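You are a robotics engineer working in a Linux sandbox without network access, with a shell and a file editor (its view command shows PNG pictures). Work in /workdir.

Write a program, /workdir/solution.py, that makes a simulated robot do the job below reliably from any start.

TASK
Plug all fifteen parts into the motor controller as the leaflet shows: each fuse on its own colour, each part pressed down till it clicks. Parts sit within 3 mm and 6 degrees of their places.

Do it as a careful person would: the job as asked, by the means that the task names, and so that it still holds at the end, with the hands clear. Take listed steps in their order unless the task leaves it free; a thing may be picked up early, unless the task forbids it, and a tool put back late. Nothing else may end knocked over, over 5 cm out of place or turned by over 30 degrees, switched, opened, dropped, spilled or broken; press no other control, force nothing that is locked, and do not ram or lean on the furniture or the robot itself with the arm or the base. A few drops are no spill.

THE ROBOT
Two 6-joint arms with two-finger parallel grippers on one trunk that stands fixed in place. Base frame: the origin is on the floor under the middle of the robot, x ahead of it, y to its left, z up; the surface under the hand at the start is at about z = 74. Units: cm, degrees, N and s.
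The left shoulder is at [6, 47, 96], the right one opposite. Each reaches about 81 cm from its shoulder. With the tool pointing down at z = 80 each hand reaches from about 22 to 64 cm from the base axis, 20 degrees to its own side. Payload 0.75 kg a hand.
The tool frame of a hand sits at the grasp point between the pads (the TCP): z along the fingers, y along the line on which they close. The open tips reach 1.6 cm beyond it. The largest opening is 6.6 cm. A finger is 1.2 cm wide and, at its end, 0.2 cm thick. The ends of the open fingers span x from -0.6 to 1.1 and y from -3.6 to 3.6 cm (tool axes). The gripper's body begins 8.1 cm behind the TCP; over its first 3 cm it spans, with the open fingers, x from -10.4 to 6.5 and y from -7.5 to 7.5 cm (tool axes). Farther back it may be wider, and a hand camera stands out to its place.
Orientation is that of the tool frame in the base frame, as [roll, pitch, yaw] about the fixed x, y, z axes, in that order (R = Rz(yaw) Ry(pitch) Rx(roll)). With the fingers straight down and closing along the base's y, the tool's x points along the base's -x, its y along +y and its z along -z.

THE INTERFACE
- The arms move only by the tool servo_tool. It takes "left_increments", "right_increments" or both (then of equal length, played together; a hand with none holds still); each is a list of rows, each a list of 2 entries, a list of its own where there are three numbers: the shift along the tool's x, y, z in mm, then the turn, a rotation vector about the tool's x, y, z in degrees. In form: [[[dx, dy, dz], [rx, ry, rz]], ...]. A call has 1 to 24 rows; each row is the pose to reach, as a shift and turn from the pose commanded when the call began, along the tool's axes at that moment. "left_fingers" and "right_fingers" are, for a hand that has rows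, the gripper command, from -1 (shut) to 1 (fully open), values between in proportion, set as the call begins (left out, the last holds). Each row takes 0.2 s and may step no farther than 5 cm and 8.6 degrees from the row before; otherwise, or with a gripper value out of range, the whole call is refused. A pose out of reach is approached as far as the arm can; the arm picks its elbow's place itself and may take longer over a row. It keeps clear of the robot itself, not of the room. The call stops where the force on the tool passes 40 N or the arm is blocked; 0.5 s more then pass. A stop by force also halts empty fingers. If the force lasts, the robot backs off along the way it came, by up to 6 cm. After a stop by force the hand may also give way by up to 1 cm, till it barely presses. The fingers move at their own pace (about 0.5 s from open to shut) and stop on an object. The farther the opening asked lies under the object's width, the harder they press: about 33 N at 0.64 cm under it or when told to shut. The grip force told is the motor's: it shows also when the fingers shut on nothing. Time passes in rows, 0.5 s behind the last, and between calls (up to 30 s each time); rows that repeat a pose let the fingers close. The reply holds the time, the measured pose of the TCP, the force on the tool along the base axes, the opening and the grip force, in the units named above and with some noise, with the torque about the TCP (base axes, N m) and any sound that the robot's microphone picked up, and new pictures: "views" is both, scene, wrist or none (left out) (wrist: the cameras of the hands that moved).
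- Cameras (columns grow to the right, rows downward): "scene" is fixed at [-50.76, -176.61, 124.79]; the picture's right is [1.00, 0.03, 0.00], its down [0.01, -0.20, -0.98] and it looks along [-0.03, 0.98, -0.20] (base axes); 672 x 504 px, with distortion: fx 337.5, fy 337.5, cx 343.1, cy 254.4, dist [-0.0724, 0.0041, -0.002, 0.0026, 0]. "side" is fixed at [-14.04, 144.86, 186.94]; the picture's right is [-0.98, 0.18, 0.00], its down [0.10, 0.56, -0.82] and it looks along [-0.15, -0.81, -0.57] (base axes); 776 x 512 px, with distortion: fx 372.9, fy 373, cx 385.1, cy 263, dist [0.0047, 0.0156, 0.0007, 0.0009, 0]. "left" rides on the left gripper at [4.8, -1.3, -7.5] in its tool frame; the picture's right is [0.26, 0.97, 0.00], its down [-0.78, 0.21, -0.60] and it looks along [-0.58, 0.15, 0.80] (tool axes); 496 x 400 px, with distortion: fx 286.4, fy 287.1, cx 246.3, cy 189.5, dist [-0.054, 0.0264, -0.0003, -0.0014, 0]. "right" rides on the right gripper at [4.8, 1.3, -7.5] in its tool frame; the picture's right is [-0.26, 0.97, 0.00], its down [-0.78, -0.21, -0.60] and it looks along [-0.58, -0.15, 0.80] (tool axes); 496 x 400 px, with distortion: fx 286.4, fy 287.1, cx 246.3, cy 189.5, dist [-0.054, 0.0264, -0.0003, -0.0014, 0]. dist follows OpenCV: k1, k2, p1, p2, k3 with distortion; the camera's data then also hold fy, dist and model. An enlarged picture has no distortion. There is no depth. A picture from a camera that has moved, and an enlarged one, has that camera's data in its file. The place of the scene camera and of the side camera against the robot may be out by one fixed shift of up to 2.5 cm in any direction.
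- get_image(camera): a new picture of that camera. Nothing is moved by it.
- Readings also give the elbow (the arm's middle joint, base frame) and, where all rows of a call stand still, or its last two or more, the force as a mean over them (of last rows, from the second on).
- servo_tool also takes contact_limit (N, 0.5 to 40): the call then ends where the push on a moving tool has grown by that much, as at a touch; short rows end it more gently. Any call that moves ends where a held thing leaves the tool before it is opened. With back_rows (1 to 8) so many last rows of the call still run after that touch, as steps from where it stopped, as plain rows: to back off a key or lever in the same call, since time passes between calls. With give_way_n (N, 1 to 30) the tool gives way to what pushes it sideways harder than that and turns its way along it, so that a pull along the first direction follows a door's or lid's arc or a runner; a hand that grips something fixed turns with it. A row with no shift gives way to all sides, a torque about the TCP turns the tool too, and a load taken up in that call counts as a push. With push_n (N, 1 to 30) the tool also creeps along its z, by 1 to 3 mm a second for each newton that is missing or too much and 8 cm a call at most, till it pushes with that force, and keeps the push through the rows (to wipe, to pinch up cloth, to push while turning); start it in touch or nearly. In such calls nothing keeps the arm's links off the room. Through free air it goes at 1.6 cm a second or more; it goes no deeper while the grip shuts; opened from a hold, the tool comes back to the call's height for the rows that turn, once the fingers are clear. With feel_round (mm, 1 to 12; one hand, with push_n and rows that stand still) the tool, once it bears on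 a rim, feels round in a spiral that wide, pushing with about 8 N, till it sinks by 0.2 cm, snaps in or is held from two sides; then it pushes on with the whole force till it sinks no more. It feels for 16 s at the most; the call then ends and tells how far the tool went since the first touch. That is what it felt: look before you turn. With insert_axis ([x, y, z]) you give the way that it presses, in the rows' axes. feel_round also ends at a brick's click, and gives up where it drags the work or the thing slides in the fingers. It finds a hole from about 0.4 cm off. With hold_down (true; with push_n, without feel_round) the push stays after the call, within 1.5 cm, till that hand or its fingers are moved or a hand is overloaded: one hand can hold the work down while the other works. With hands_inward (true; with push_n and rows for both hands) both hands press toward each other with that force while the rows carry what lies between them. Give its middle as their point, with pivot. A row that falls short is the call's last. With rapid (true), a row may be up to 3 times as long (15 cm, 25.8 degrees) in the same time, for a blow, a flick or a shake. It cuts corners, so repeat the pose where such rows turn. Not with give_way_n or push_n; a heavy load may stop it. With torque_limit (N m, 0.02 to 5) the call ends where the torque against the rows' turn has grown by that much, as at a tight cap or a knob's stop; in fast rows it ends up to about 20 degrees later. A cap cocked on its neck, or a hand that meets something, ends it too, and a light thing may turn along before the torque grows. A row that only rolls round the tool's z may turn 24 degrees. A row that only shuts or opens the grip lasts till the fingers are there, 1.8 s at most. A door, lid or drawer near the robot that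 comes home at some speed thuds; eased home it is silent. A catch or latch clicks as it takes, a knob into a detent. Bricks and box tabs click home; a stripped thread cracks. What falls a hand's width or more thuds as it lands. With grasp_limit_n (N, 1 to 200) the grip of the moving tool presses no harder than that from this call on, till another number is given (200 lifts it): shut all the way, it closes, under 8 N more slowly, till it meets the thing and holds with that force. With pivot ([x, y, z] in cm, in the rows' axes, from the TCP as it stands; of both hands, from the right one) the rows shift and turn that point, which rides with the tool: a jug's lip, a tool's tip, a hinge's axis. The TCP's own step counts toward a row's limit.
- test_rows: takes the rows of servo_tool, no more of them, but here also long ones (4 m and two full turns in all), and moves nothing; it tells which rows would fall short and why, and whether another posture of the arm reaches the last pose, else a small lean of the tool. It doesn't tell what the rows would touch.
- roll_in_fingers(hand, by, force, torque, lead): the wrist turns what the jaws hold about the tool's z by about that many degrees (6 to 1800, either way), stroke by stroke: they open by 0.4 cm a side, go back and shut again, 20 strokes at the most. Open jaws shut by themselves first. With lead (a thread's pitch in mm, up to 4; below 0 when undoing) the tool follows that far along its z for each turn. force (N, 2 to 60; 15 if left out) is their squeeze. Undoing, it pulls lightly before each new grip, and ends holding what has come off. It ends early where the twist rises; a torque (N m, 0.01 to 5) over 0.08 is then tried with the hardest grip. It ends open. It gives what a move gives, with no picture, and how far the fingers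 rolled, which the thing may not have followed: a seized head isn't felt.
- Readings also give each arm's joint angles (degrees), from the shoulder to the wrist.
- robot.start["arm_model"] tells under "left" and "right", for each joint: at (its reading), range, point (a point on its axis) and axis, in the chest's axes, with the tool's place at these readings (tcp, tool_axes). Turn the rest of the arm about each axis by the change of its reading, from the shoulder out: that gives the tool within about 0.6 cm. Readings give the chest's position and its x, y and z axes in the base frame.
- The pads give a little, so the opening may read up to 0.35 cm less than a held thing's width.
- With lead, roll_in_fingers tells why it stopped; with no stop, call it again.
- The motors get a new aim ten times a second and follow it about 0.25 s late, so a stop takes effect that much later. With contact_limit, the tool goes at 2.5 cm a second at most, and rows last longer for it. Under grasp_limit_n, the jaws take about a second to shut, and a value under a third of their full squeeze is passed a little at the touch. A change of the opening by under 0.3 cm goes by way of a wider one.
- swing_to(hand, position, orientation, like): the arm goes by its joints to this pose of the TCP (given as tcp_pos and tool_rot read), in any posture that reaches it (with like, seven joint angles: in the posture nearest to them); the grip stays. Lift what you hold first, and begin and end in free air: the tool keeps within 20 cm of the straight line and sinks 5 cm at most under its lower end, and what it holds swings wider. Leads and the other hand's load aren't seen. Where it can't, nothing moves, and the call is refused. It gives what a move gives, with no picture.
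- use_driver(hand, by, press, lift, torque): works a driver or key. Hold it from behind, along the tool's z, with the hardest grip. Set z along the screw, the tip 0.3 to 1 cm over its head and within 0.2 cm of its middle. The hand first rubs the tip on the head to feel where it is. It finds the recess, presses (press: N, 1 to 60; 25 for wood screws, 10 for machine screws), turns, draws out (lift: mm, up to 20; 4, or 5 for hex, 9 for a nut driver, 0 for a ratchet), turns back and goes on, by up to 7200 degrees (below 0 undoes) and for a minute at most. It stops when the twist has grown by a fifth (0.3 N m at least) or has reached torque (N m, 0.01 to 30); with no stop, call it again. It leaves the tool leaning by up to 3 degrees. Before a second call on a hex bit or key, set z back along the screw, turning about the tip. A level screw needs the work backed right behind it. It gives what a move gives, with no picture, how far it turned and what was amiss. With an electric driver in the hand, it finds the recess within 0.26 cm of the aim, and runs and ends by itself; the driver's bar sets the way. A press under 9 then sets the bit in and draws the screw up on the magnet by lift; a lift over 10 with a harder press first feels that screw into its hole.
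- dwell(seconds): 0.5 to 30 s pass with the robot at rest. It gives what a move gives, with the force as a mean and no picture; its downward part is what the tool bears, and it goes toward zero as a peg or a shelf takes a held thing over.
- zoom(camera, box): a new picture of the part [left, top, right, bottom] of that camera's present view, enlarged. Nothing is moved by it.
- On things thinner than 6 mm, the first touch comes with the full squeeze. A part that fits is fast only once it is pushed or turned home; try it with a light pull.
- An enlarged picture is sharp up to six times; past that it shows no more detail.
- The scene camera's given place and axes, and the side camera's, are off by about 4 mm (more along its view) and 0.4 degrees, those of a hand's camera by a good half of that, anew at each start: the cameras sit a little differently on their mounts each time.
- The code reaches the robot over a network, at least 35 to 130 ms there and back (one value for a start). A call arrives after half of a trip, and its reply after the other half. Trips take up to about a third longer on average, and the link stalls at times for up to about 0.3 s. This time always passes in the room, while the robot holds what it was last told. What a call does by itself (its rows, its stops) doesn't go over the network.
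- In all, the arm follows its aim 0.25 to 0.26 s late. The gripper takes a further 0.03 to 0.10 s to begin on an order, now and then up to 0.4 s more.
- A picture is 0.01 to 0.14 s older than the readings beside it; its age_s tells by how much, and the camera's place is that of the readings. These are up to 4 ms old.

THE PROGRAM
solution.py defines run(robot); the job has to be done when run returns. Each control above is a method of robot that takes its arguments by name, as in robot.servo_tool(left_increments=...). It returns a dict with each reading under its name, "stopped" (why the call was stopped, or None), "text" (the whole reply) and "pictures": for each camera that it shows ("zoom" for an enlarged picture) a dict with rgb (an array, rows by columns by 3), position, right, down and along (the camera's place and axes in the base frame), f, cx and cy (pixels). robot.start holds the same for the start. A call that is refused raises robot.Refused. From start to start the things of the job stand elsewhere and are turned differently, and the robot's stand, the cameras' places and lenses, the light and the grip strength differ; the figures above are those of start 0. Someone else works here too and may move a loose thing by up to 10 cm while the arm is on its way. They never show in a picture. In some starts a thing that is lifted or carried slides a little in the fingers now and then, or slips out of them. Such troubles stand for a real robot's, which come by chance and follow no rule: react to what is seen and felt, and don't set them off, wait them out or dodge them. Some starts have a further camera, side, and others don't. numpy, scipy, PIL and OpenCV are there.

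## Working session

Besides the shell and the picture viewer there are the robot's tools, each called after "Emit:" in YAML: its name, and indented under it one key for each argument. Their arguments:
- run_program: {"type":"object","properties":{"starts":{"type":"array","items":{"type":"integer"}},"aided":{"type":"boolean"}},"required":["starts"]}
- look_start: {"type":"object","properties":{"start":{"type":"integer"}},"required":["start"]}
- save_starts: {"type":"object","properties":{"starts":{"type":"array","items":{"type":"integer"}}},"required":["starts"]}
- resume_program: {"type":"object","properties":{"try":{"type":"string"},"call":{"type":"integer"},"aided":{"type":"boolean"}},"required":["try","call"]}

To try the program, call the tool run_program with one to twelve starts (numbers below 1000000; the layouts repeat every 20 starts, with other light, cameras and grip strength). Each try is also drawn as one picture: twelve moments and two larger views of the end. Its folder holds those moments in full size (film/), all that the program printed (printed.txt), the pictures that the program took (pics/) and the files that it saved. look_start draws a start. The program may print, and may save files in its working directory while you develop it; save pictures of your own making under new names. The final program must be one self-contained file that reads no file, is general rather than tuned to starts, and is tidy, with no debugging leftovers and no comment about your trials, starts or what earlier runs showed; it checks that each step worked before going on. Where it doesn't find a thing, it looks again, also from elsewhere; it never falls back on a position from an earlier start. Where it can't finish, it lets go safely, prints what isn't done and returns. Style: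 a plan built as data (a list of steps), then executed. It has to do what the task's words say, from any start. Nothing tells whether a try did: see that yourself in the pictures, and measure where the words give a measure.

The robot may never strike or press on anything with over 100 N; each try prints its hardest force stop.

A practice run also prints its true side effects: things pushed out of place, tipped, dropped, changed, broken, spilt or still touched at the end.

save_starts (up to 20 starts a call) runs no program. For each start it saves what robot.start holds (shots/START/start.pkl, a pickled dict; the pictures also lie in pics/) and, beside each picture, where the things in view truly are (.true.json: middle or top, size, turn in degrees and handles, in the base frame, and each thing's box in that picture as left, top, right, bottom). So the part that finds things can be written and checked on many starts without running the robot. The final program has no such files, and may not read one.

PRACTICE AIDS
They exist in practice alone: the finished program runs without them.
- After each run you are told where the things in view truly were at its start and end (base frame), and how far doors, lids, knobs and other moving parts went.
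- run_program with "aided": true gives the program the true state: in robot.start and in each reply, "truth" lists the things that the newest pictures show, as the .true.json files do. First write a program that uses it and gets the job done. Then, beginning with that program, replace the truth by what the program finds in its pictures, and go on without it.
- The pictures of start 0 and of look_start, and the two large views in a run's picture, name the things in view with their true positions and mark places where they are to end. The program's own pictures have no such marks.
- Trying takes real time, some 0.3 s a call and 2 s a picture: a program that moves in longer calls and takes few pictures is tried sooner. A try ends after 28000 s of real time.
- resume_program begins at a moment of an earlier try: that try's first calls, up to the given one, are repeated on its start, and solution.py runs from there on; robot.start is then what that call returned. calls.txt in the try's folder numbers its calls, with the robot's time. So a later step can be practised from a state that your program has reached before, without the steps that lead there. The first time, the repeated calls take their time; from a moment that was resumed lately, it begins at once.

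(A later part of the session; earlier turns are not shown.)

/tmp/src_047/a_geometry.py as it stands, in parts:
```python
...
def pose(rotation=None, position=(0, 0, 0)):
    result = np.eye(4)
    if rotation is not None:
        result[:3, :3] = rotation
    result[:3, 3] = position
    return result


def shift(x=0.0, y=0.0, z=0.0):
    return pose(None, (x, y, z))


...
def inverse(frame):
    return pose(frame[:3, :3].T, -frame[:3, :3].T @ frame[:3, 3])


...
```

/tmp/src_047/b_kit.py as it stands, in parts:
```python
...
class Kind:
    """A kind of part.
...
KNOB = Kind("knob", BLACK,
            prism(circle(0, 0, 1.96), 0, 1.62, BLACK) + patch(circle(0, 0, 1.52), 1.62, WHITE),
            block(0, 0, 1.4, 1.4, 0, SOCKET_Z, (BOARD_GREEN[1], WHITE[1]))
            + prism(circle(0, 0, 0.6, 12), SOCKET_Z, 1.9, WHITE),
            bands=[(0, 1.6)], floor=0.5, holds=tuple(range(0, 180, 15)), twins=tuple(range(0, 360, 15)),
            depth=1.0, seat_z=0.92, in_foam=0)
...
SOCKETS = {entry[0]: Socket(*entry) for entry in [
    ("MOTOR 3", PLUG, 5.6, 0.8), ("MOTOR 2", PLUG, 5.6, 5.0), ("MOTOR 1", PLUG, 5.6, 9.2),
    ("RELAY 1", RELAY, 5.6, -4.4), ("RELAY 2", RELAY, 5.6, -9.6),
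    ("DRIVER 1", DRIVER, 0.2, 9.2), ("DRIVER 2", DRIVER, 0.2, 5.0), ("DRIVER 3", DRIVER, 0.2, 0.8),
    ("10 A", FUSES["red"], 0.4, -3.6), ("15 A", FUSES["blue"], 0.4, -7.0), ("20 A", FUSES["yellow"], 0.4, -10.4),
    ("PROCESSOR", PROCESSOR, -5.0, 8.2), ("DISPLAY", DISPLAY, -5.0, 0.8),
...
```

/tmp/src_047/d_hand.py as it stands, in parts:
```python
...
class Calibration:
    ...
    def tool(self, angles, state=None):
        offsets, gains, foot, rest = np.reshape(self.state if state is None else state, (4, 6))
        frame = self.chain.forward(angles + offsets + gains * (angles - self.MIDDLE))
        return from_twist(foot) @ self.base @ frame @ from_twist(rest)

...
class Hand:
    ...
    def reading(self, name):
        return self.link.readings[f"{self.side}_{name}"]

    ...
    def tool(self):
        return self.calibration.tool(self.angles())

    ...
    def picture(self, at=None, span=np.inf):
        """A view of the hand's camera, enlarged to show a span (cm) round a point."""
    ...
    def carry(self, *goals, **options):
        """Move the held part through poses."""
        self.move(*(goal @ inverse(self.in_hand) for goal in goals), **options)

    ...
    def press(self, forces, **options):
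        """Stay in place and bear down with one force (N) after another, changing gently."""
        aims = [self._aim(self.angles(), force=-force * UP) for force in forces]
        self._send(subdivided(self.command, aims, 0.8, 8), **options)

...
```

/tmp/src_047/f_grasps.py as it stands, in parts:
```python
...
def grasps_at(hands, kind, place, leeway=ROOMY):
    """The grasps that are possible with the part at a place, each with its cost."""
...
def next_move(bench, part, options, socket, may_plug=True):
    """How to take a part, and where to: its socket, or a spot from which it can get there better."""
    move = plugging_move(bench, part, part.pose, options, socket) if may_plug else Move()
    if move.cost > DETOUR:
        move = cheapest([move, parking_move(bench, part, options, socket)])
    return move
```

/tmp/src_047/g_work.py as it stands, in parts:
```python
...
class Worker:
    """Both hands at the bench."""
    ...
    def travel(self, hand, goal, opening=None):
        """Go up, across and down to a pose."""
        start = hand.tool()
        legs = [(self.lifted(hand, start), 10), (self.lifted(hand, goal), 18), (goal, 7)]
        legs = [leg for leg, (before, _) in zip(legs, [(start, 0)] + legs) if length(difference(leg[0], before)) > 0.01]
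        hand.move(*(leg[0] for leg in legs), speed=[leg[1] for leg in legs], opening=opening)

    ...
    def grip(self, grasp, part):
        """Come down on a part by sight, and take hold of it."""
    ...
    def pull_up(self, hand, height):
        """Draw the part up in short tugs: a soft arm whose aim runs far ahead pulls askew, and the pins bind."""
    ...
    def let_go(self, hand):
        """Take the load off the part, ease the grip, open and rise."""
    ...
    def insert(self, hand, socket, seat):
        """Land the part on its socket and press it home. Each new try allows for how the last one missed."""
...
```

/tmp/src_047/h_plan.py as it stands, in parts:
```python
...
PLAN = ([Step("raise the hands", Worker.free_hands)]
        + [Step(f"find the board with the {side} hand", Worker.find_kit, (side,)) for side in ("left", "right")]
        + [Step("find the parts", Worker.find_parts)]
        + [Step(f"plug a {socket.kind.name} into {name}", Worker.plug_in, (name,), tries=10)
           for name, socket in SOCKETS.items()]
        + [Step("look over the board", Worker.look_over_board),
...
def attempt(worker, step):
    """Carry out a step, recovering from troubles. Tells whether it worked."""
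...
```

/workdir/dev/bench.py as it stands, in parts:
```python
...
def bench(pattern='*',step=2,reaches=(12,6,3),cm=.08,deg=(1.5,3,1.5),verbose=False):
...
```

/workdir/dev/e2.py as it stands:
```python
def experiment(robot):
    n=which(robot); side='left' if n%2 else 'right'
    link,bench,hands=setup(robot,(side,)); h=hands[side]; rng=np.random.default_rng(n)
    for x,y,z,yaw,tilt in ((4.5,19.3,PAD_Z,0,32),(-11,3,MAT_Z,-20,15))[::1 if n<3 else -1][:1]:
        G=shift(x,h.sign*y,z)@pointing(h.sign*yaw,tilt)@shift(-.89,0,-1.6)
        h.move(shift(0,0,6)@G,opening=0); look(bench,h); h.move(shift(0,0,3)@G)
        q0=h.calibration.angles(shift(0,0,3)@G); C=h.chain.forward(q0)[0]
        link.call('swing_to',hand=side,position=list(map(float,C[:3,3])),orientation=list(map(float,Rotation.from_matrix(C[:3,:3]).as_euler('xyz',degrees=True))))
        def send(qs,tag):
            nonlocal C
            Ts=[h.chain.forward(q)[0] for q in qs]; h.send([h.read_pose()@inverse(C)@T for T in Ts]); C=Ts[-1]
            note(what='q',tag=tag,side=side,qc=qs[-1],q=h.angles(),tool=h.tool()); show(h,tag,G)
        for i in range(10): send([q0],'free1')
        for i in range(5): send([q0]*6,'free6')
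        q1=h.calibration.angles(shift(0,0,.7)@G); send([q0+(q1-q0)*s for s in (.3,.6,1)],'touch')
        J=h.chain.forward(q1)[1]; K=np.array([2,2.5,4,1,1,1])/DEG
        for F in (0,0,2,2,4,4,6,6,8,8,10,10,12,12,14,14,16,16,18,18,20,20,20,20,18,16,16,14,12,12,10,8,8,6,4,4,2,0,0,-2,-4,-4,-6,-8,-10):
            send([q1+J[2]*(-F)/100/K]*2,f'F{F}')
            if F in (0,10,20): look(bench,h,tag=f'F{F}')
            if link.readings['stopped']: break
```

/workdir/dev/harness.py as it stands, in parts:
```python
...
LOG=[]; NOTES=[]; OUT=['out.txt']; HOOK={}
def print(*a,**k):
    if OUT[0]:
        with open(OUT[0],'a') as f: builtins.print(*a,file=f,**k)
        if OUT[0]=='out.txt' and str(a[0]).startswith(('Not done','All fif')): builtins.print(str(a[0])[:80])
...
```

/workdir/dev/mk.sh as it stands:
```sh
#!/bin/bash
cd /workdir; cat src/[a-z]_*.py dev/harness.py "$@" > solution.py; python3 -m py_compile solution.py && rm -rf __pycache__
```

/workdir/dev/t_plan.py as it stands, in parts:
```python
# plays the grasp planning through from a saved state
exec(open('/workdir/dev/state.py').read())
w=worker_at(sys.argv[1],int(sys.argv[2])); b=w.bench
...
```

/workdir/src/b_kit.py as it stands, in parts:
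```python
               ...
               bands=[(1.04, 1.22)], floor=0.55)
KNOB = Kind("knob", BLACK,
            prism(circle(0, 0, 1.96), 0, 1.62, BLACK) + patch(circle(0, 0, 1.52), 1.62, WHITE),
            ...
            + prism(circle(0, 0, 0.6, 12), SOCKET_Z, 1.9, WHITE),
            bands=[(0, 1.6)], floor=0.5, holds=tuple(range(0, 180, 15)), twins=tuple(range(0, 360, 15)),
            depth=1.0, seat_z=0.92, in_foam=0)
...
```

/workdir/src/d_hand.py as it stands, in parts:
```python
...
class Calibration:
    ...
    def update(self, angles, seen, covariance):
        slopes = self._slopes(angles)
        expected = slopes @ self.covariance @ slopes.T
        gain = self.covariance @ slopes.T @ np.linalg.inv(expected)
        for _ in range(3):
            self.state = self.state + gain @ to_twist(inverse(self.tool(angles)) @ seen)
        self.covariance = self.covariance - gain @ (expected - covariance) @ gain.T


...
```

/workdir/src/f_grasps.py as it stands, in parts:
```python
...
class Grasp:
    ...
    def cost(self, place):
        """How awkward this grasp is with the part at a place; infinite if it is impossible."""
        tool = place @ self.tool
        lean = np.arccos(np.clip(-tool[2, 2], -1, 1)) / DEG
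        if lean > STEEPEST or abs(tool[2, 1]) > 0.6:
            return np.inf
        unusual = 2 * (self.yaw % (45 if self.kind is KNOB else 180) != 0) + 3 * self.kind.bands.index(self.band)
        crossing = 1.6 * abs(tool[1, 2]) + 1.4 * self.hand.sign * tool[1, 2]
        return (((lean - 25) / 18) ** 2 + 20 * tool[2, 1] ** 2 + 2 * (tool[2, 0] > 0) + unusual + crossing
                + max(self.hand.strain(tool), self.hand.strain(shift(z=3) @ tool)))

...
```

Emit:
run_program:
  starts: [86,57,84,93,95,67]
  aided: true

```text
start 86: the program ran to its end; ended at 191 s after 98 calls; force stops 0; side effects: none; picture: runs/053_start86/film.png
truly, at the start (base frame, cm): processor module middle [49.0, -24.3, 76.1], turned -90.0 degrees; display module middle [63.0, 24.5, 76.2], turned -90.0 degrees; terminal plug middle [63.0, -17.3, 76.5], turned -90.0 degrees; terminal plug middle [63.0, -22.6, 76.5], turned -90.0 degrees; terminal plug middle [63.0, -27.9, 76.5], turned -90.0 degrees; plug-in relay middle [49.0, 25.0, 77.3], turned -90.0 degrees; plug-in relay middle [49.0, 17.5, 77.3], turned -90.0 degrees; red fuse middle [56.0, -22.6, 76.2], turned -90.0 degrees; blue fuse middle [56.0, -27.9, 76.2], turned -90.0 degrees; yellow fuse middle [56.0, -17.3, 76.2], turned -90.0 degrees; encoder knob middle [49.0, -17.3, 76.8], turned -90.0 degrees; cup carrier middle [52.5, 59.5, 76.9], turned -90.0 degrees; cup practice board middle [56.0, 61.0, 75.5], turned -90.0 degrees; small black lid middle [47.5, 44.7, 75.8], turned -90.0 degrees; carrier handle middle [66.5, 59.5, 81.1], turned -90.0 degrees; black patch lead middle [44.8, -44.3, 74.3]
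truly, at the end (base frame, cm): processor module middle [49.0, -24.3, 76.1], turned -90.0 degrees; display module middle [63.0, 24.5, 76.2], turned -90.0 degrees; terminal plug middle [55.4, -0.6, 77.9], turned -131.0 degrees; terminal plug middle [63.0, -22.6, 76.5], turned -90.0 degrees; terminal plug middle [63.0, -27.9, 76.5], turned -90.0 degrees; plug-in relay middle [49.0, 25.0, 77.3], turned -90.0 degrees; plug-in relay middle [49.0, 17.5, 77.3], turned -90.0 degrees; red fuse middle [56.0, -22.6, 76.2], turned -90.0 degrees; blue fuse middle [56.0, -27.9, 76.2], turned -90.0 degrees; yellow fuse middle [56.0, -17.3, 76.2], turned -90.0 degrees; encoder knob middle [49.0, -17.3, 76.8], turned -90.0 degrees; controller main board middle [55.0, -0.5, 76.7], turned -90.0 degrees; controller kit board middle [56.0, -0.5, 75.0], turned -90.0 degrees; black patch plug middle [54.9, -39.8, 74.6], turned -90.0 degrees; black patch lead middle [44.8, -44.3, 74.3]; controller leaflet middle [82.9, -1.3, 87.3], turned -89.0 degrees
calls 99 real 256 cpu 16 clicks 0

start 57: the program ran to its end; ended at 160 s after 84 calls; force stops 0; side effects: none; picture: runs/053_start57/film.png
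truly, at the start (base frame, cm): processor module middle [49.0, -24.3, 76.1], turned -90.0 degrees; display module middle [63.0, 24.5, 76.2], turned -90.0 degrees; terminal plug middle [63.0, -17.3, 76.5], turned -90.0 degrees; terminal plug middle [63.0, -22.6, 76.5], turned -90.0 degrees; terminal plug middle [63.0, -27.9, 76.5], turned -90.0 degrees; plug-in relay middle [49.0, 25.0, 77.3], turned -90.0 degrees; plug-in relay middle [49.0, 17.5, 77.3], turned -90.0 degrees; red fuse middle [56.0, -22.6, 76.2], turned -90.0 degrees; blue fuse middle [56.0, -27.9, 76.2], turned -90.0 degrees; yellow fuse middle [56.0, -17.3, 76.2], turned -90.0 degrees; encoder knob middle [49.0, -17.3, 76.8], turned -90.0 degrees; cup carrier middle [52.5, 59.5, 76.9], turned -90.0 degrees; cup practice board middle [56.0, 61.0, 75.5], turned -90.0 degrees; carrier handle middle [66.5, 59.5, 81.1], turned -90.0 degrees; controller main board middle [55.0, -0.5, 76.7], turned -90.0 degrees; controller kit board middle [56.0, -0.5, 75.0], turned -90.0 degrees
truly, at the end (base frame, cm): processor module middle [49.0, -24.3, 76.1], turned -90.0 degrees; display module middle [63.0, 24.5, 76.2], turned -90.0 degrees; driver module middle [56.0, 26.9, 76.4], turned -90.0 degrees; driver module middle [56.0, 21.6, 76.4], turned -90.0 degrees; driver module middle [56.0, 16.3, 76.4], turned -90.0 degrees; terminal plug middle [27.0, 4.4, 74.6], turned 21.0 degrees; terminal plug middle [63.0, -22.6, 76.5], turned -90.0 degrees; terminal plug middle [63.0, -27.9, 76.5], turned -90.0 degrees; plug-in relay middle [49.0, 25.0, 77.3], turned -90.0 degrees; plug-in relay middle [49.0, 17.5, 77.3], turned -90.0 degrees; encoder knob middle [63.0, 17.0, 76.8], turned -90.0 degrees; encoder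 knob middle [49.0, -17.3, 76.8], turned -90.0 degrees; controller main board middle [55.0, -0.5, 76.7], turned -90.0 degrees; controller kit board middle [56.0, -0.5, 75.0], turned -90.0 degrees; small black lid middle [46.8, 35.4, 75.8], turned -90.0 degrees; small black lid middle [58.5, 35.6, 75.8], turned -90.0 degrees
calls 85 real 200 cpu 15 clicks 0

start 84: the program ran to its end; ended at 202 s after 100 calls; force stops 0; side effects: ctl terminal0 is still touched; picture: runs/053_start84/film.png
truly, at the start (base frame, cm): processor module middle [49.0, -24.3, 76.1], turned -90.0 degrees; display module middle [63.0, 24.5, 76.2], turned -90.0 degrees; driver module middle [56.0, 26.9, 76.4], turned -90.0 degrees; driver module middle [56.0, 21.6, 76.4], turned -90.0 degrees; driver module middle [56.0, 16.3, 76.4], turned -90.0 degrees; terminal plug middle [63.0, -17.3, 76.5], turned -90.0 degrees; terminal plug middle [63.0, -22.6, 76.5], turned -90.0 degrees; terminal plug middle [63.0, -27.9, 76.5], turned -90.0 degrees; plug-in relay middle [49.0, 25.0, 77.3], turned -90.0 degrees; plug-in relay middle [49.0, 17.5, 77.3], turned -90.0 degrees; red fuse middle [56.0, -22.6, 76.2], turned -90.0 degrees; blue fuse middle [56.0, -27.9, 76.2], turned -90.0 degrees; yellow fuse middle [56.0, -17.3, 76.2], turned -90.0 degrees; encoder knob middle [63.0, 17.0, 76.8], turned -90.0 degrees; encoder knob middle [49.0, -17.3, 76.8], turned -90.0 degrees; cup carrier middle [52.5, 59.5, 76.9], turned -90.0 degrees
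truly, at the end (base frame, cm): processor module middle [49.0, -24.3, 76.1], turned -90.0 degrees; display module middle [63.0, 24.5, 76.2], turned -90.0 degrees; driver module middle [56.0, 26.9, 76.4], turned -90.0 degrees; driver module middle [56.0, 21.6, 76.4], turned -90.0 degrees; driver module middle [56.0, 16.3, 76.4], turned -90.0 degrees; terminal plug middle [43.6, -1.0, 77.9], turned -59.0 degrees; terminal plug middle [63.0, -27.9, 76.5], turned -90.0 degrees; plug-in relay middle [49.0, 25.0, 77.3], turned -90.0 degrees; plug-in relay middle [49.0, 17.5, 77.3], turned -90.0 degrees; red fuse middle [56.0, -22.6, 76.2], turned -90.0 degrees; blue fuse middle [56.0, -27.9, 76.2], turned -90.0 degrees; yellow fuse middle [56.0, -17.3, 76.2], turned -90.0 degrees; encoder knob middle [63.0, 17.0, 76.8], turned -90.0 degrees; encoder knob middle [49.0, -17.3, 76.8], turned -90.0 degrees; controller main board middle [55.0, -0.5, 76.7], turned -90.0 degrees; controller kit board middle [56.0, -0.5, 75.0], turned -90.0 degrees
calls 101 real 247 cpu 15 clicks 0

start 93: the program ran to its end; ended at 165 s after 88 calls; force stops 0; side effects: none; picture: runs/053_start93/film.png
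truly, at the start (base frame, cm): processor module middle [49.0, -24.3, 76.1], turned -90.0 degrees; display module middle [63.0, 24.5, 76.2], turned -90.0 degrees; driver module middle [56.0, 26.9, 76.4], turned -90.0 degrees; driver module middle [56.0, 21.6, 76.4], turned -90.0 degrees; driver module middle [56.0, 16.3, 76.4], turned -90.0 degrees; terminal plug middle [63.0, -17.3, 76.5], turned -90.0 degrees; terminal plug middle [63.0, -22.6, 76.5], turned -90.0 degrees; terminal plug middle [63.0, -27.9, 76.5], turned -90.0 degrees; plug-in relay middle [49.0, 25.0, 77.3], turned -90.0 degrees; plug-in relay middle [49.0, 17.5, 77.3], turned -90.0 degrees; red fuse middle [56.0, -22.6, 76.2], turned -90.0 degrees; blue fuse middle [56.0, -27.9, 76.2], turned -90.0 degrees; yellow fuse middle [56.0, -17.3, 76.2], turned -90.0 degrees; encoder knob middle [63.0, 17.0, 76.8], turned -90.0 degrees; encoder knob middle [49.0, -17.3, 76.8], turned -90.0 degrees; cup carrier middle [52.5, 59.5, 76.9], turned -90.0 degrees
truly, at the end (base frame, cm): processor module middle [49.0, -24.3, 76.1], turned -90.0 degrees; display module middle [63.0, 24.5, 76.2], turned -90.0 degrees; driver module middle [56.0, 26.9, 76.4], turned -90.0 degrees; driver module middle [56.0, 21.6, 76.4], turned -90.0 degrees; driver module middle [56.0, 16.3, 76.4], turned -90.0 degrees; terminal plug middle [53.6, -8.7, 77.4], turned -42.0 degrees; terminal plug middle [63.0, -22.6, 76.5], turned -90.0 degrees; terminal plug middle [63.0, -27.9, 76.5], turned -90.0 degrees; plug-in relay middle [49.0, 25.0, 77.3], turned -90.0 degrees; plug-in relay middle [49.0, 17.5, 77.3], turned -90.0 degrees; red fuse middle [56.0, -22.6, 76.2], turned -90.0 degrees; blue fuse middle [56.0, -27.9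, 76.2], turned -90.0 degrees; yellow fuse middle [56.0, -17.3, 76.2], turned -90.0 degrees; encoder knob middle [63.0, 17.0, 76.8], turned -90.0 degrees; encoder knob middle [49.0, -17.3, 76.8], turned -90.0 degrees; controller main board middle [55.0, -0.5, 76.7], turned -90.0 degrees
calls 89 real 228 cpu 16 clicks 0

start 95: the program ran to its end; ended at 195 s after 98 calls; force stops 0; side effects: ctl terminal0 is still touched; picture: runs/053_start95/film.png
truly, at the start (base frame, cm): processor module middle [49.0, -24.3, 76.1], turned -90.0 degrees; display module middle [63.0, 24.5, 76.2], turned -90.0 degrees; driver module middle [56.0, 26.9, 76.4], turned -90.0 degrees; driver module middle [56.0, 21.6, 76.4], turned -90.0 degrees; driver module middle [56.0, 16.3, 76.4], turned -90.0 degrees; terminal plug middle [63.0, -17.3, 76.5], turned -90.0 degrees; terminal plug middle [63.0, -22.6, 76.5], turned -90.0 degrees; terminal plug middle [63.0, -27.9, 76.5], turned -90.0 degrees; plug-in relay middle [49.0, 25.0, 77.3], turned -90.0 degrees; plug-in relay middle [49.0, 17.5, 77.3], turned -90.0 degrees; red fuse middle [56.0, -22.6, 76.2], turned -90.0 degrees; blue fuse middle [56.0, -27.9, 76.2], turned -90.0 degrees; yellow fuse middle [56.0, -17.3, 76.2], turned -90.0 degrees; encoder knob middle [63.0, 17.0, 76.8], turned -90.0 degrees; encoder knob middle [49.0, -17.3, 76.8], turned -90.0 degrees; controller main board middle [55.0, -0.5, 76.7], turned -90.0 degrees
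truly, at the end (base frame, cm): processor module middle [49.0, -24.3, 76.1], turned -90.0 degrees; display module middle [63.0, 24.5, 76.2], turned -90.0 degrees; driver module middle [56.0, 26.9, 76.4], turned -90.0 degrees; driver module middle [56.0, 21.6, 76.4], turned -90.0 degrees; driver module middle [56.0, 16.3, 76.4], turned -90.0 degrees; terminal plug middle [43.9, -0.7, 77.9], turned -59.0 degrees; terminal plug middle [63.0, -22.6, 76.5], turned -90.0 degrees; terminal plug middle [63.0, -27.9, 76.5], turned -90.0 degrees; plug-in relay middle [49.0, 25.0, 77.3], turned -90.0 degrees; plug-in relay middle [49.0, 17.5, 77.3], turned -90.0 degrees; red fuse middle [56.0, -22.6, 76.2], turned -90.0 degrees; blue fuse middle [56.0, -27.9, 76.2], turned -90.0 degrees; yellow fuse middle [56.0, -17.3, 76.2], turned -90.0 degrees; encoder knob middle [63.0, 17.0, 76.8], turned -90.0 degrees; encoder knob middle [49.0, -17.3, 76.8], turned -90.0 degrees; controller main board middle [55.0, -0.5, 76.7], turned -90.0 degrees
calls 99 real 253 cpu 16 clicks 0

start 67: the program ran to its end; ended at 195 s after 100 calls; force stops 0; side effects: ctl terminal0 is still touched; picture: runs/053_start67/film.png
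truly, at the start (base frame, cm): processor module middle [49.0, -24.3, 76.1], turned -90.0 degrees; display module middle [63.0, 24.5, 76.2], turned -90.0 degrees; driver module middle [56.0, 26.9, 76.4], turned -90.0 degrees; driver module middle [56.0, 21.6, 76.4], turned -90.0 degrees; driver module middle [56.0, 16.3, 76.4], turned -90.0 degrees; terminal plug middle [63.0, -17.3, 76.5], turned -90.0 degrees; terminal plug middle [63.0, -22.6, 76.5], turned -90.0 degrees; terminal plug middle [63.0, -27.9, 76.5], turned -90.0 degrees; plug-in relay middle [49.0, 25.0, 77.3], turned -90.0 degrees; plug-in relay middle [49.0, 17.5, 77.3], turned -90.0 degrees; red fuse middle [56.0, -22.6, 76.2], turned -90.0 degrees; blue fuse middle [56.0, -27.9, 76.2], turned -90.0 degrees; yellow fuse middle [56.0, -17.3, 76.2], turned -90.0 degrees; encoder knob middle [63.0, 17.0, 76.8], turned -90.0 degrees; encoder knob middle [49.0, -17.3, 76.8], turned -90.0 degrees; controller main board middle [55.0, -0.5, 76.7], turned -90.0 degrees
truly, at the end (base frame, cm): processor module middle [49.0, -24.3, 76.1], turned -90.0 degrees; display module middle [63.0, 24.5, 76.2], turned -90.0 degrees; driver module middle [56.0, 26.9, 76.4], turned -90.0 degrees; driver module middle [56.0, 21.6, 76.4], turned -90.0 degrees; driver module middle [56.0, 16.3, 76.4], turned -90.0 degrees; terminal plug middle [43.7, -0.6, 77.8], turned -51.0 degrees; terminal plug middle [63.0, -22.6, 76.5], turned -90.0 degrees; terminal plug middle [63.0, -27.9, 76.5], turned -90.0 degrees; plug-in relay middle [49.0, 25.0, 77.3], turned -90.0 degrees; plug-in relay middle [49.0, 17.5, 77.3], turned -90.0 degrees; red fuse middle [56.0, -22.6, 76.2], turned -90.0 degrees; blue fuse middle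 [56.0, -27.9, 76.2], turned -90.0 degrees; yellow fuse middle [56.0, -17.3, 76.2], turned -90.0 degrees; encoder knob middle [63.0, 17.0, 76.8], turned -90.0 degrees; encoder knob middle [49.0, -17.3, 76.8], turned -90.0 degrees; controller main board middle [55.0, -0.5, 76.7], turned -90.0 degrees
calls 101 real 258 cpu 16 clicks 0
```

```bash
cd /workdir && cp /tmp/solution_048.py solution.py; grep -H "^END" runs/053_start*/out.txt | sed 's/runs.053_start//; s/.out.txt:END//';  for s in 57 95 93 67 86 84; do echo $s $(grep " move " runs/053_start$s/out.txt | grep held | tail -n +5 | sed 's/.*op //; s/ .*//' | tr '\n' ' '); done
```

```text
57 LOST corner r 30 12 stopped in row 9 (right hand): the held  [-7.67  0.17  3.67] 1.23 [([27.0, 4.6, 74.6], 21.0)] [([27.0, 4.5, 74.6], 21.0)]
67 corner l -30 28 op 2.35 2.31 2.31 3.7 [([44.2, -0.7, 78.2], -60.0)] [([43.7, -0.6, 77.8], -51.0)] [-0.19  0.11 -0.21]
84 corner l -30 28 op 2.34 2.34 2.34 6.1 [([43.9, -0.8, 78.1], -60.0)] [([43.6, -1.0, 77.9], -59.0)] [ 0.04 -0.17  0.03]
86 LOST corner l -30 26 stopped in row 11 (left hand): the held  [0.57 0.56 3.89] 1.18 [([55.4, -0.6, 77.9], -131.0)] [([55.4, -0.6, 77.9], -131.0)]
93 LOST corner r 30 15 stopped in row 11 (right hand): the held [-3.27 -0.31  5.11] 1.25 [([53.6, -8.7, 77.4], -42.0)] [([53.6, -8.7, 77.4], -42.0)]
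95 corner l -30 28 op 2.34 2.34 2.34 5.8 [([44.3, -0.6, 78.2], -59.0)] [([43.9, -0.7, 77.9], -59.0)] [-0.11 -0.04 -0.01]
57 2.28 2.34 2.34 2.34 2.34 2.34 2.34 2.34 2.34 2.34 2.34 2.34 2.31 2.31
95 2.27 2.34 2.34 2.34 2.34 2.34 2.34 2.34 2.34 2.34 2.34 2.34 2.34 2.34 2.34 2.34 2.34 2.34 2.34 2.34 2.34 2.34 2.34 2.34 2.34 2.34 2.34 2.34 2.34 2.34
93 2.0 2.26 2.34 2.34 2.34 2.34 2.34 2.34 2.34 2.34 2.34 2.34 2.34 2.34 2.34 2.34 2.21 2.21
67 1.98 2.29 2.35 2.35 2.35 2.35 2.35 2.35 2.35 2.35 2.35 2.35 2.35 2.35 2.35 2.35 2.35 2.35 2.35 2.35 2.35 2.35 2.35 2.35 2.35 2.35 2.35 2.35 2.35 2.31 2.31
86 1.98 2.27 2.34 2.34 2.34 2.34 2.34 2.34 2.34 2.34 2.34 2.34 2.34 2.34 2.34 2.34 2.3 2.3 2.3 2.3 2.3 2.3 2.3 2.3 2.3 2.3 2.3 2.3 2.24
84 2.0 2.26 2.34 2.34 2.34 2.34 2.34 2.34 2.34 2.34 2.34 2.34 2.34 2.34 2.34 2.34 2.34 2.34 2.34 2.34 2.34 2.34 2.34 2.34 2.34 2.34 2.34 2.34 2.34 2.34 2.34
```

```bash
cd /workdir && cat > dev/e21.py <<'E'
def experiment(robot):
    w=Worker(robot)
    for s in PLAN[:4]: attempt(w,s)
    def yaw(h):
        h.picture(h.tool()[:3,3],10)
        t=[x for x in LOG[-1][2].get('truth') or [] if 'knob' in x['name'] and x['centre'][1]>-10]
        return t[0].get('yaw',np.nan) if t else np.nan
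    part=next(p for p in w.bench.parts if p.kind is KNOB and p.pose[1,3]>0); S=SOCKETS['SPEED']
    move=next_move(w.bench,part,grasps_at(w.hands,KNOB,part.pose),S); h=move.grasp.hand; home=part.pose
    try:
      for phase in range(6):
        light=phase%2==0
        w.grip(copy(move.grasp),part); w.pull_up(h,0.85); ys=[yaw(h)]; 
        if light: h.press([0],grasp_limit_n=4)
        for i in range(4):
            for p in (shift(z=2.4)@S.seat,shift(z=1.4)@home): w.travel(h,p@inverse(h.in_hand))
            ys.append(yaw(h))
        if light: h.press([0],grasp_limit_n=200); ys.append(yaw(h))
        print('SPIN','light' if light else 'hard ',np.diff(ys),h.reading('opening'),h.reading('grip_force'))
        h.carry(shift(z=0.1)@home,speed=2); w.let_go(h); part.pose=home
    except Trouble as t: print('SPIN TROUBLE',light,t)
E
dev/mk.sh dev/e21.py
```

```text
(no output)
```

Emit:
run_program:
  starts: [86,77,84,93,95,67]
  aided: true

```text
start 86: the program ran to its end; ended at 327 s after 198 calls; force stops 0; side effects: none; picture: runs/054_start86/film.png
truly, at the start (base frame, cm): processor module middle [49.0, -24.3, 76.1], turned -90.0 degrees; display module middle [63.0, 24.5, 76.2], turned -90.0 degrees; terminal plug middle [63.0, -17.3, 76.5], turned -90.0 degrees; terminal plug middle [63.0, -22.6, 76.5], turned -90.0 degrees; terminal plug middle [63.0, -27.9, 76.5], turned -90.0 degrees; plug-in relay middle [49.0, 25.0, 77.3], turned -90.0 degrees; plug-in relay middle [49.0, 17.5, 77.3], turned -90.0 degrees; red fuse middle [56.0, -22.6, 76.2], turned -90.0 degrees; blue fuse middle [56.0, -27.9, 76.2], turned -90.0 degrees; yellow fuse middle [56.0, -17.3, 76.2], turned -90.0 degrees; encoder knob middle [49.0, -17.3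, 76.8], turned -90.0 degrees; cup carrier middle [52.5, 59.5, 76.9], turned -90.0 degrees; cup practice board middle [56.0, 61.0, 75.5], turned -90.0 degrees; small black lid middle [47.5, 44.7, 75.8], turned -90.0 degrees; carrier handle middle [66.5, 59.5, 81.1], turned -90.0 degrees; black patch lead middle [44.8, -44.3, 74.3]
truly, at the end (base frame, cm): processor module middle [49.0, -24.3, 76.1], turned -90.0 degrees; display module middle [63.0, 24.5, 76.2], turned -90.0 degrees; terminal plug middle [63.0, -17.3, 76.5], turned -90.0 degrees; terminal plug middle [63.0, -22.6, 76.5], turned -90.0 degrees; terminal plug middle [63.0, -27.9, 76.5], turned -90.0 degrees; plug-in relay middle [49.0, 25.0, 77.3], turned -90.0 degrees; plug-in relay middle [49.0, 17.5, 77.3], turned -90.0 degrees; red fuse middle [56.0, -22.6, 76.2], turned -90.0 degrees; blue fuse middle [56.0, -27.9, 76.2], turned -90.0 degrees; yellow fuse middle [56.0, -17.3, 76.2], turned -90.0 degrees; encoder knob middle [62.9, 17.0, 76.8], turned -77.0 degrees; encoder knob middle [49.0, -17.3, 76.8], turned -90.0 degrees; small black lid middle [58.5, 35.6, 75.8], turned -90.0 degrees; controller kit board middle [56.0, -0.5, 75.0], turned -90.0 degrees; controller main board middle [55.0, -0.5, 76.7], turned -90.0 degrees; black patch plug middle [54.9, -39.8, 74.6], turned -90.0 degrees
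calls 199 real 477 cpu 9 clicks 0

start 77: the program ran to its end; ended at 334 s after 198 calls; force stops 0; side effects: none; picture: runs/054_start77/film.png
truly, at the start (base frame, cm): processor module middle [49.0, -24.3, 76.1], turned -90.0 degrees; display module middle [63.0, 24.5, 76.2], turned -90.0 degrees; terminal plug middle [63.0, -17.3, 76.5], turned -90.0 degrees; terminal plug middle [63.0, -22.6, 76.5], turned -90.0 degrees; terminal plug middle [63.0, -27.9, 76.5], turned -90.0 degrees; plug-in relay middle [49.0, 25.0, 77.3], turned -90.0 degrees; plug-in relay middle [49.0, 17.5, 77.3], turned -90.0 degrees; red fuse middle [56.0, -22.6, 76.2], turned -90.0 degrees; blue fuse middle [56.0, -27.9, 76.2], turned -90.0 degrees; yellow fuse middle [56.0, -17.3, 76.2], turned -90.0 degrees; encoder knob middle [49.0, -17.3, 76.8], turned -90.0 degrees; cup carrier middle [52.5, 59.5, 76.9], turned -90.0 degrees; cup practice board middle [56.0, 61.0, 75.5], turned -90.0 degrees; black patch lead middle [44.8, -44.3, 74.3]; small black lid middle [47.5, 44.7, 75.8], turned -90.0 degrees; carrier handle middle [66.5, 59.5, 81.1], turned -90.0 degrees
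truly, at the end (base frame, cm): processor module middle [49.0, -24.3, 76.1], turned -90.0 degrees; display module middle [63.0, 24.5, 76.2], turned -90.0 degrees; terminal plug middle [63.0, -17.3, 76.5], turned -90.0 degrees; terminal plug middle [63.0, -22.6, 76.5], turned -90.0 degrees; plug-in relay middle [49.0, 25.0, 77.3], turned -90.0 degrees; plug-in relay middle [49.0, 17.5, 77.3], turned -90.0 degrees; red fuse middle [56.0, -22.6, 76.2], turned -90.0 degrees; blue fuse middle [56.0, -27.9, 76.2], turned -90.0 degrees; yellow fuse middle [56.0, -17.3, 76.2], turned -90.0 degrees; encoder knob middle [63.1, 17.2, 76.8], turned -92.0 degrees; encoder knob middle [49.0, -17.3, 76.8], turned -90.0 degrees; small black lid middle [58.5, 35.6, 75.8], turned -90.0 degrees; controller kit board middle [56.0, -0.5, 75.0], turned -90.0 degrees; controller main board middle [55.0, -0.5, 76.7], turned -90.0 degrees; black patch plug middle [54.9, -39.8, 74.6], turned -90.0 degrees; black patch lead middle [44.8, -44.3, 74.3]
calls 199 real 446 cpu 9 clicks 0

start 84: the program ran to its end; ended at 53 s after 33 calls; force stops 0; side effects: none; picture: runs/054_start84/film.png
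truly, at the start (base frame, cm): processor module middle [49.0, -24.3, 76.1], turned -90.0 degrees; display module middle [63.0, 24.5, 76.2], turned -90.0 degrees; driver module middle [56.0, 26.9, 76.4], turned -90.0 degrees; driver module middle [56.0, 21.6, 76.4], turned -90.0 degrees; driver module middle [56.0, 16.3, 76.4], turned -90.0 degrees; terminal plug middle [63.0, -17.3, 76.5], turned -90.0 degrees; terminal plug middle [63.0, -22.6, 76.5], turned -90.0 degrees; terminal plug middle [63.0, -27.9, 76.5], turned -90.0 degrees; plug-in relay middle [49.0, 25.0, 77.3], turned -90.0 degrees; plug-in relay middle [49.0, 17.5, 77.3], turned -90.0 degrees; red fuse middle [56.0, -22.6, 76.2], turned -90.0 degrees; blue fuse middle [56.0, -27.9, 76.2], turned -90.0 degrees; yellow fuse middle [56.0, -17.3, 76.2], turned -90.0 degrees; encoder knob middle [63.0, 17.0, 76.8], turned -90.0 degrees; encoder knob middle [49.0, -17.3, 76.8], turned -90.0 degrees; cup carrier middle [52.5, 59.5, 76.9], turned -90.0 degrees
truly, at the end (base frame, cm): processor module middle [49.0, -24.3, 76.1], turned -90.0 degrees; display module middle [63.0, 24.5, 76.2], turned -90.0 degrees; driver module middle [56.0, 26.9, 76.4], turned -90.0 degrees; driver module middle [56.0, 21.6, 76.4], turned -90.0 degrees; driver module middle [56.0, 16.3, 76.4], turned -90.0 degrees; terminal plug middle [63.0, -17.3, 76.5], turned -90.0 degrees; terminal plug middle [63.0, -22.6, 76.5], turned -90.0 degrees; terminal plug middle [63.0, -27.9, 76.5], turned -90.0 degrees; plug-in relay middle [49.0, 25.0, 77.3], turned -90.0 degrees; plug-in relay middle [49.0, 17.5, 77.3], turned -90.0 degrees; red fuse middle [56.0, -22.6, 76.2], turned -90.0 degrees; blue fuse middle [56.0, -27.9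, 76.2], turned -90.0 degrees; yellow fuse middle [56.0, -17.3, 76.2], turned -90.0 degrees; encoder knob middle [60.1, 16.3, 76.8], turned -82.0 degrees; encoder knob middle [49.0, -17.3, 76.8], turned -90.0 degrees; small black lid middle [58.5, 35.6, 75.8], turned -90.0 degrees
calls 34 real 62 cpu 6 clicks 0

start 93: the program ran to its end; ended at 328 s after 200 calls; force stops 0; side effects: none; picture: runs/054_start93/film.png
truly, at the start (base frame, cm): processor module middle [49.0, -24.3, 76.1], turned -90.0 degrees; display module middle [63.0, 24.5, 76.2], turned -90.0 degrees; driver module middle [56.0, 26.9, 76.4], turned -90.0 degrees; driver module middle [56.0, 21.6, 76.4], turned -90.0 degrees; driver module middle [56.0, 16.3, 76.4], turned -90.0 degrees; terminal plug middle [63.0, -17.3, 76.5], turned -90.0 degrees; terminal plug middle [63.0, -22.6, 76.5], turned -90.0 degrees; terminal plug middle [63.0, -27.9, 76.5], turned -90.0 degrees; plug-in relay middle [49.0, 25.0, 77.3], turned -90.0 degrees; plug-in relay middle [49.0, 17.5, 77.3], turned -90.0 degrees; red fuse middle [56.0, -22.6, 76.2], turned -90.0 degrees; blue fuse middle [56.0, -27.9, 76.2], turned -90.0 degrees; yellow fuse middle [56.0, -17.3, 76.2], turned -90.0 degrees; encoder knob middle [63.0, 17.0, 76.8], turned -90.0 degrees; encoder knob middle [49.0, -17.3, 76.8], turned -90.0 degrees; cup carrier middle [52.5, 59.5, 76.9], turned -90.0 degrees
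truly, at the end (base frame, cm): processor module middle [49.0, -24.3, 76.1], turned -90.0 degrees; display module middle [63.0, 24.5, 76.2], turned -90.0 degrees; driver module middle [56.0, 26.9, 76.4], turned -90.0 degrees; driver module middle [56.0, 21.6, 76.4], turned -90.0 degrees; driver module middle [56.0, 16.3, 76.4], turned -90.0 degrees; terminal plug middle [63.0, -17.3, 76.5], turned -90.0 degrees; terminal plug middle [63.0, -22.6, 76.5], turned -90.0 degrees; terminal plug middle [63.0, -27.9, 76.5], turned -90.0 degrees; plug-in relay middle [49.0, 25.0, 77.3], turned -90.0 degrees; plug-in relay middle [49.0, 17.5, 77.3], turned -90.0 degrees; red fuse middle [56.0, -22.6, 76.2], turned -90.0 degrees; blue fuse middle [56.0, -27.9, 76.2], turned -90.0 degrees; yellow fuse middle [56.0, -17.3, 76.2], turned -90.0 degrees; encoder knob middle [63.2, 17.0, 76.8], turned -78.0 degrees; encoder knob middle [49.0, -17.3, 76.8], turned -90.0 degrees; small black lid middle [58.5, 35.6, 75.8], turned -90.0 degrees
calls 201 real 474 cpu 8 clicks 0

start 95: the program ran to its end; ended at 326 s after 199 calls; force stops 0; side effects: none; picture: runs/054_start95/film.png
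truly, at the start (base frame, cm): processor module middle [49.0, -24.3, 76.1], turned -90.0 degrees; display module middle [63.0, 24.5, 76.2], turned -90.0 degrees; driver module middle [56.0, 26.9, 76.4], turned -90.0 degrees; driver module middle [56.0, 21.6, 76.4], turned -90.0 degrees; driver module middle [56.0, 16.3, 76.4], turned -90.0 degrees; terminal plug middle [63.0, -17.3, 76.5], turned -90.0 degrees; terminal plug middle [63.0, -22.6, 76.5], turned -90.0 degrees; terminal plug middle [63.0, -27.9, 76.5], turned -90.0 degrees; plug-in relay middle [49.0, 25.0, 77.3], turned -90.0 degrees; plug-in relay middle [49.0, 17.5, 77.3], turned -90.0 degrees; red fuse middle [56.0, -22.6, 76.2], turned -90.0 degrees; blue fuse middle [56.0, -27.9, 76.2], turned -90.0 degrees; yellow fuse middle [56.0, -17.3, 76.2], turned -90.0 degrees; encoder knob middle [63.0, 17.0, 76.8], turned -90.0 degrees; encoder knob middle [49.0, -17.3, 76.8], turned -90.0 degrees; controller main board middle [55.0, -0.5, 76.7], turned -90.0 degrees
truly, at the end (base frame, cm): processor module middle [49.0, -24.3, 76.1], turned -90.0 degrees; display module middle [63.0, 24.5, 76.2], turned -90.0 degrees; driver module middle [56.0, 26.9, 76.4], turned -90.0 degrees; driver module middle [56.0, 21.6, 76.4], turned -90.0 degrees; driver module middle [56.0, 16.3, 76.4], turned -90.0 degrees; terminal plug middle [63.0, -17.3, 76.5], turned -90.0 degrees; terminal plug middle [63.0, -22.6, 76.5], turned -90.0 degrees; terminal plug middle [63.0, -27.9, 76.5], turned -90.0 degrees; plug-in relay middle [49.0, 25.0, 77.3], turned -90.0 degrees; plug-in relay middle [49.0, 17.5, 77.3], turned -90.0 degrees; red fuse middle [56.0, -22.6, 76.2], turned -90.0 degrees; blue fuse middle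 [56.0, -27.9, 76.2], turned -90.0 degrees; yellow fuse middle [56.0, -17.3, 76.2], turned -90.0 degrees; encoder knob middle [62.9, 17.1, 76.8], turned -75.0 degrees; encoder knob middle [49.0, -17.3, 76.8], turned -90.0 degrees; controller kit board middle [56.0, -0.5, 75.0], turned -90.0 degrees
calls 200 real 440 cpu 9 clicks 0

start 67: the program ran to its end; ended at 321 s after 198 calls; force stops 0; side effects: none; picture: runs/054_start67/film.png
truly, at the start (base frame, cm): processor module middle [49.0, -24.3, 76.1], turned -90.0 degrees; display module middle [63.0, 24.5, 76.2], turned -90.0 degrees; driver module middle [56.0, 26.9, 76.4], turned -90.0 degrees; driver module middle [56.0, 21.6, 76.4], turned -90.0 degrees; driver module middle [56.0, 16.3, 76.4], turned -90.0 degrees; terminal plug middle [63.0, -17.3, 76.5], turned -90.0 degrees; terminal plug middle [63.0, -22.6, 76.5], turned -90.0 degrees; terminal plug middle [63.0, -27.9, 76.5], turned -90.0 degrees; plug-in relay middle [49.0, 25.0, 77.3], turned -90.0 degrees; plug-in relay middle [49.0, 17.5, 77.3], turned -90.0 degrees; red fuse middle [56.0, -22.6, 76.2], turned -90.0 degrees; blue fuse middle [56.0, -27.9, 76.2], turned -90.0 degrees; yellow fuse middle [56.0, -17.3, 76.2], turned -90.0 degrees; encoder knob middle [63.0, 17.0, 76.8], turned -90.0 degrees; encoder knob middle [49.0, -17.3, 76.8], turned -90.0 degrees; controller main board middle [55.0, -0.5, 76.7], turned -90.0 degrees
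truly, at the end (base frame, cm): processor module middle [49.0, -24.3, 76.1], turned -90.0 degrees; display module middle [63.0, 24.5, 76.2], turned -90.0 degrees; driver module middle [56.0, 26.9, 76.4], turned -90.0 degrees; driver module middle [56.0, 21.6, 76.4], turned -90.0 degrees; driver module middle [56.0, 16.3, 76.4], turned -90.0 degrees; terminal plug middle [63.0, -17.3, 76.5], turned -90.0 degrees; terminal plug middle [63.0, -22.6, 76.5], turned -90.0 degrees; terminal plug middle [63.0, -27.9, 76.5], turned -90.0 degrees; plug-in relay middle [49.0, 25.0, 77.3], turned -90.0 degrees; plug-in relay middle [49.0, 17.5, 77.3], turned -90.0 degrees; red fuse middle [56.0, -22.6, 76.2], turned -90.0 degrees; blue fuse middle [56.0, -27.9, 76.2], turned -90.0 degrees; yellow fuse middle [56.0, -17.3, 76.2], turned -90.0 degrees; encoder knob middle [63.0, 17.0, 76.8], turned -80.0 degrees; encoder knob middle [49.0, -17.3, 76.8], turned -90.0 degrees; small black lid middle [58.5, 35.6, 75.8], turned -90.0 degrees
calls 199 real 466 cpu 9 clicks 0
```

```bash
cd /workdir && cp /tmp/solution_048.py solution.py; grep -H "^SPIN" runs/054_start*/out.txt | sed 's/runs.054_start//; s/.out.txt:SPIN//' | sort -k2,2 -s
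```

```text
84 TROUBLE True the knob is not where it was
67 hard  [0. 0. 0. 0.] 1.89 27.3
67 hard  [0. 0. 0. 0.] 1.87 28.6
67 hard  [0. 0. 0. 0.] 1.89 29.3
77 hard  [0. 0. 0. 0.] 1.9 33.2
77 hard  [0. 0. 0. 0.] 1.9 32.6
77 hard  [0. 0. 0. 0.] 1.9 32.8
86 hard  [4. 0. 0. 1.] 1.86 30.2
86 hard  [ 2.  0. -1.  1.] 1.86 30.7
86 hard  [0. 0. 0. 0.] 1.86 27.4
93 hard  [0. 0. 0. 4.] 1.87 32.3
93 hard  [0. 1. 0. 1.] 1.87 32.5
93 hard  [0. 0. 0. 0.] 1.87 33.4
95 hard  [0. 0. 0. 0.] 1.89 32.1
95 hard  [ 0.  0. -1.  1.] 1.89 32.4
95 hard  [0. 0. 2. 1.] 1.86 27.6
67 light [ 1. -1.  1. -1.  0.] 1.89 27.1
67 light [0. 9. 0. 0. 0.] 1.89 28.0
67 light [1. 0. 0. 0. 0.] 1.89 29.0
77 light [-1.  1.  0.  0.  0.] 1.9 31.4
77 light [ 0.  1.  0. -1.  0.] 1.9 31.9
77 light [0. 0. 0. 0. 0.] 1.9 31.2
86 light [-1.  8.  0.  0.  0.] 1.89 30.5
86 light [-1.  0. -1.  1.  0.] 1.86 30.8
86 light [-1.  0.  1. -1.  0.] 1.86 31.1
93 light [9. 0. 3. 0. 0.] 1.87 32.4
93 light [0. 0. 0. 0. 0.] 1.87 32.6
93 light [ 0.  0.  0. -1.  0.] 1.85 33.4
95 light [9. 0. 0. 0. 0.] 1.89 31.7
95 light [0. 0. 0. 0. 0.] 1.89 31.6
95 light [ 0.  2. -1.  0.  0.] 1.86 32.3
```

```bash
cd /workdir && cp -r src /tmp/src_048 && python3 - <<'E'
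import sys
sys.path.insert(0,'/workdir/dev'); from ed import Ed
with Ed('b') as e:
    e.rep("holds=tuple(range(0, 180, 15)), twins=tuple(range(0, 360, 15)),","holds=tuple(RIBS[:8] + RIBS[1] / 2), twins=tuple(RIBS),")
    e.rep("KNOB = Kind(","RIBS = np.arange(0, 360, 22.5)\nKNOB = Kind(")
with Ed('f') as e:
    e.rep("unusual = 2 * (self.yaw % (45 if self.kind is KNOB else 180) != 0) + 3 * self.kind.bands.index(self.band)","unusual = 2 * (self.yaw % 180 != 0 and self.kind is not KNOB) + 3 * self.kind.bands.index(self.band)")
t=open('dev/e21.py').read()
t=t.replace("range(6):\n        light=phase%2==0","range(3):\n        light=False").replace("for i in range(4):","for i in range(5):")
open('dev/e22.py','w').write(t)
E
grep -n "twins\|holds" src/*.py | grep -v "holds()" | cut -c1-170; dev/mk.sh dev/e22.py
```

```text
src/b_kit.py:72:    holds: the directions, in degrees from its y, across which it can be held
src/b_kit.py:73:    twins: the turns that leave it looking the same
src/b_kit.py:83:    holds: tuple = (0, 90)
src/b_kit.py:84:    twins: tuple = (0,)
src/b_kit.py:105:                bands=[(0.8, 2.0)], floor=1.05, twins=(0, 180), rests=(turn("x", 90), turn("x", -90)))
src/b_kit.py:112:            bands=[(0.8, 2.4)], floor=1.1, holds=(0, 90, 30, -30), twins=(0, 180))
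src/b_kit.py:117:             bands=[(1.2, 3.6)], floor=2.0, twins=(0, 180))
src/b_kit.py:140:            bands=[(0, 1.6)], floor=0.5, holds=tuple(RIBS[:8] + RIBS[1] / 2), twins=tuple(RIBS),
src/d_hand.py:112:    Its state: the joints' offsets and gains, the place of the arm's foot, and a rest that holds locally.
src/d_hand.py:197:    def holds(self):
src/e_world.py:103:        if all(apply(turn("z", twin), up) @ other < 0.98 for other in ups for twin in kind.twins):
src/e_world.py:111:    return min((place @ turn("z", twin) for twin in kind.twins), key=lambda each: length(difference(each, other)))
src/f_grasps.py:112:        nearest = max(abs(self.tool[:3, 1] @ turn("z", hold)[:3, 1]) for hold in self.kind.holds)
src/f_grasps.py:136:    ways = [(hold + flip, tilt) for hold in kind.holds for flip in (0, 180) for tilt in range(-175, 181, 5)]
src/f_grasps.py:155:    if part.strayed and 180 in part.kind.twins:
src/g_work.py:51:        """A pose raised until the hand and what it holds pass over everything."""
src/g_work.py:250:        """Set the other hand's camera on a place at which this hand holds its part."""
src/g_work.py:380:        """The part looks home, but no click was heard: see whether its socket holds it against a light pull."""
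```

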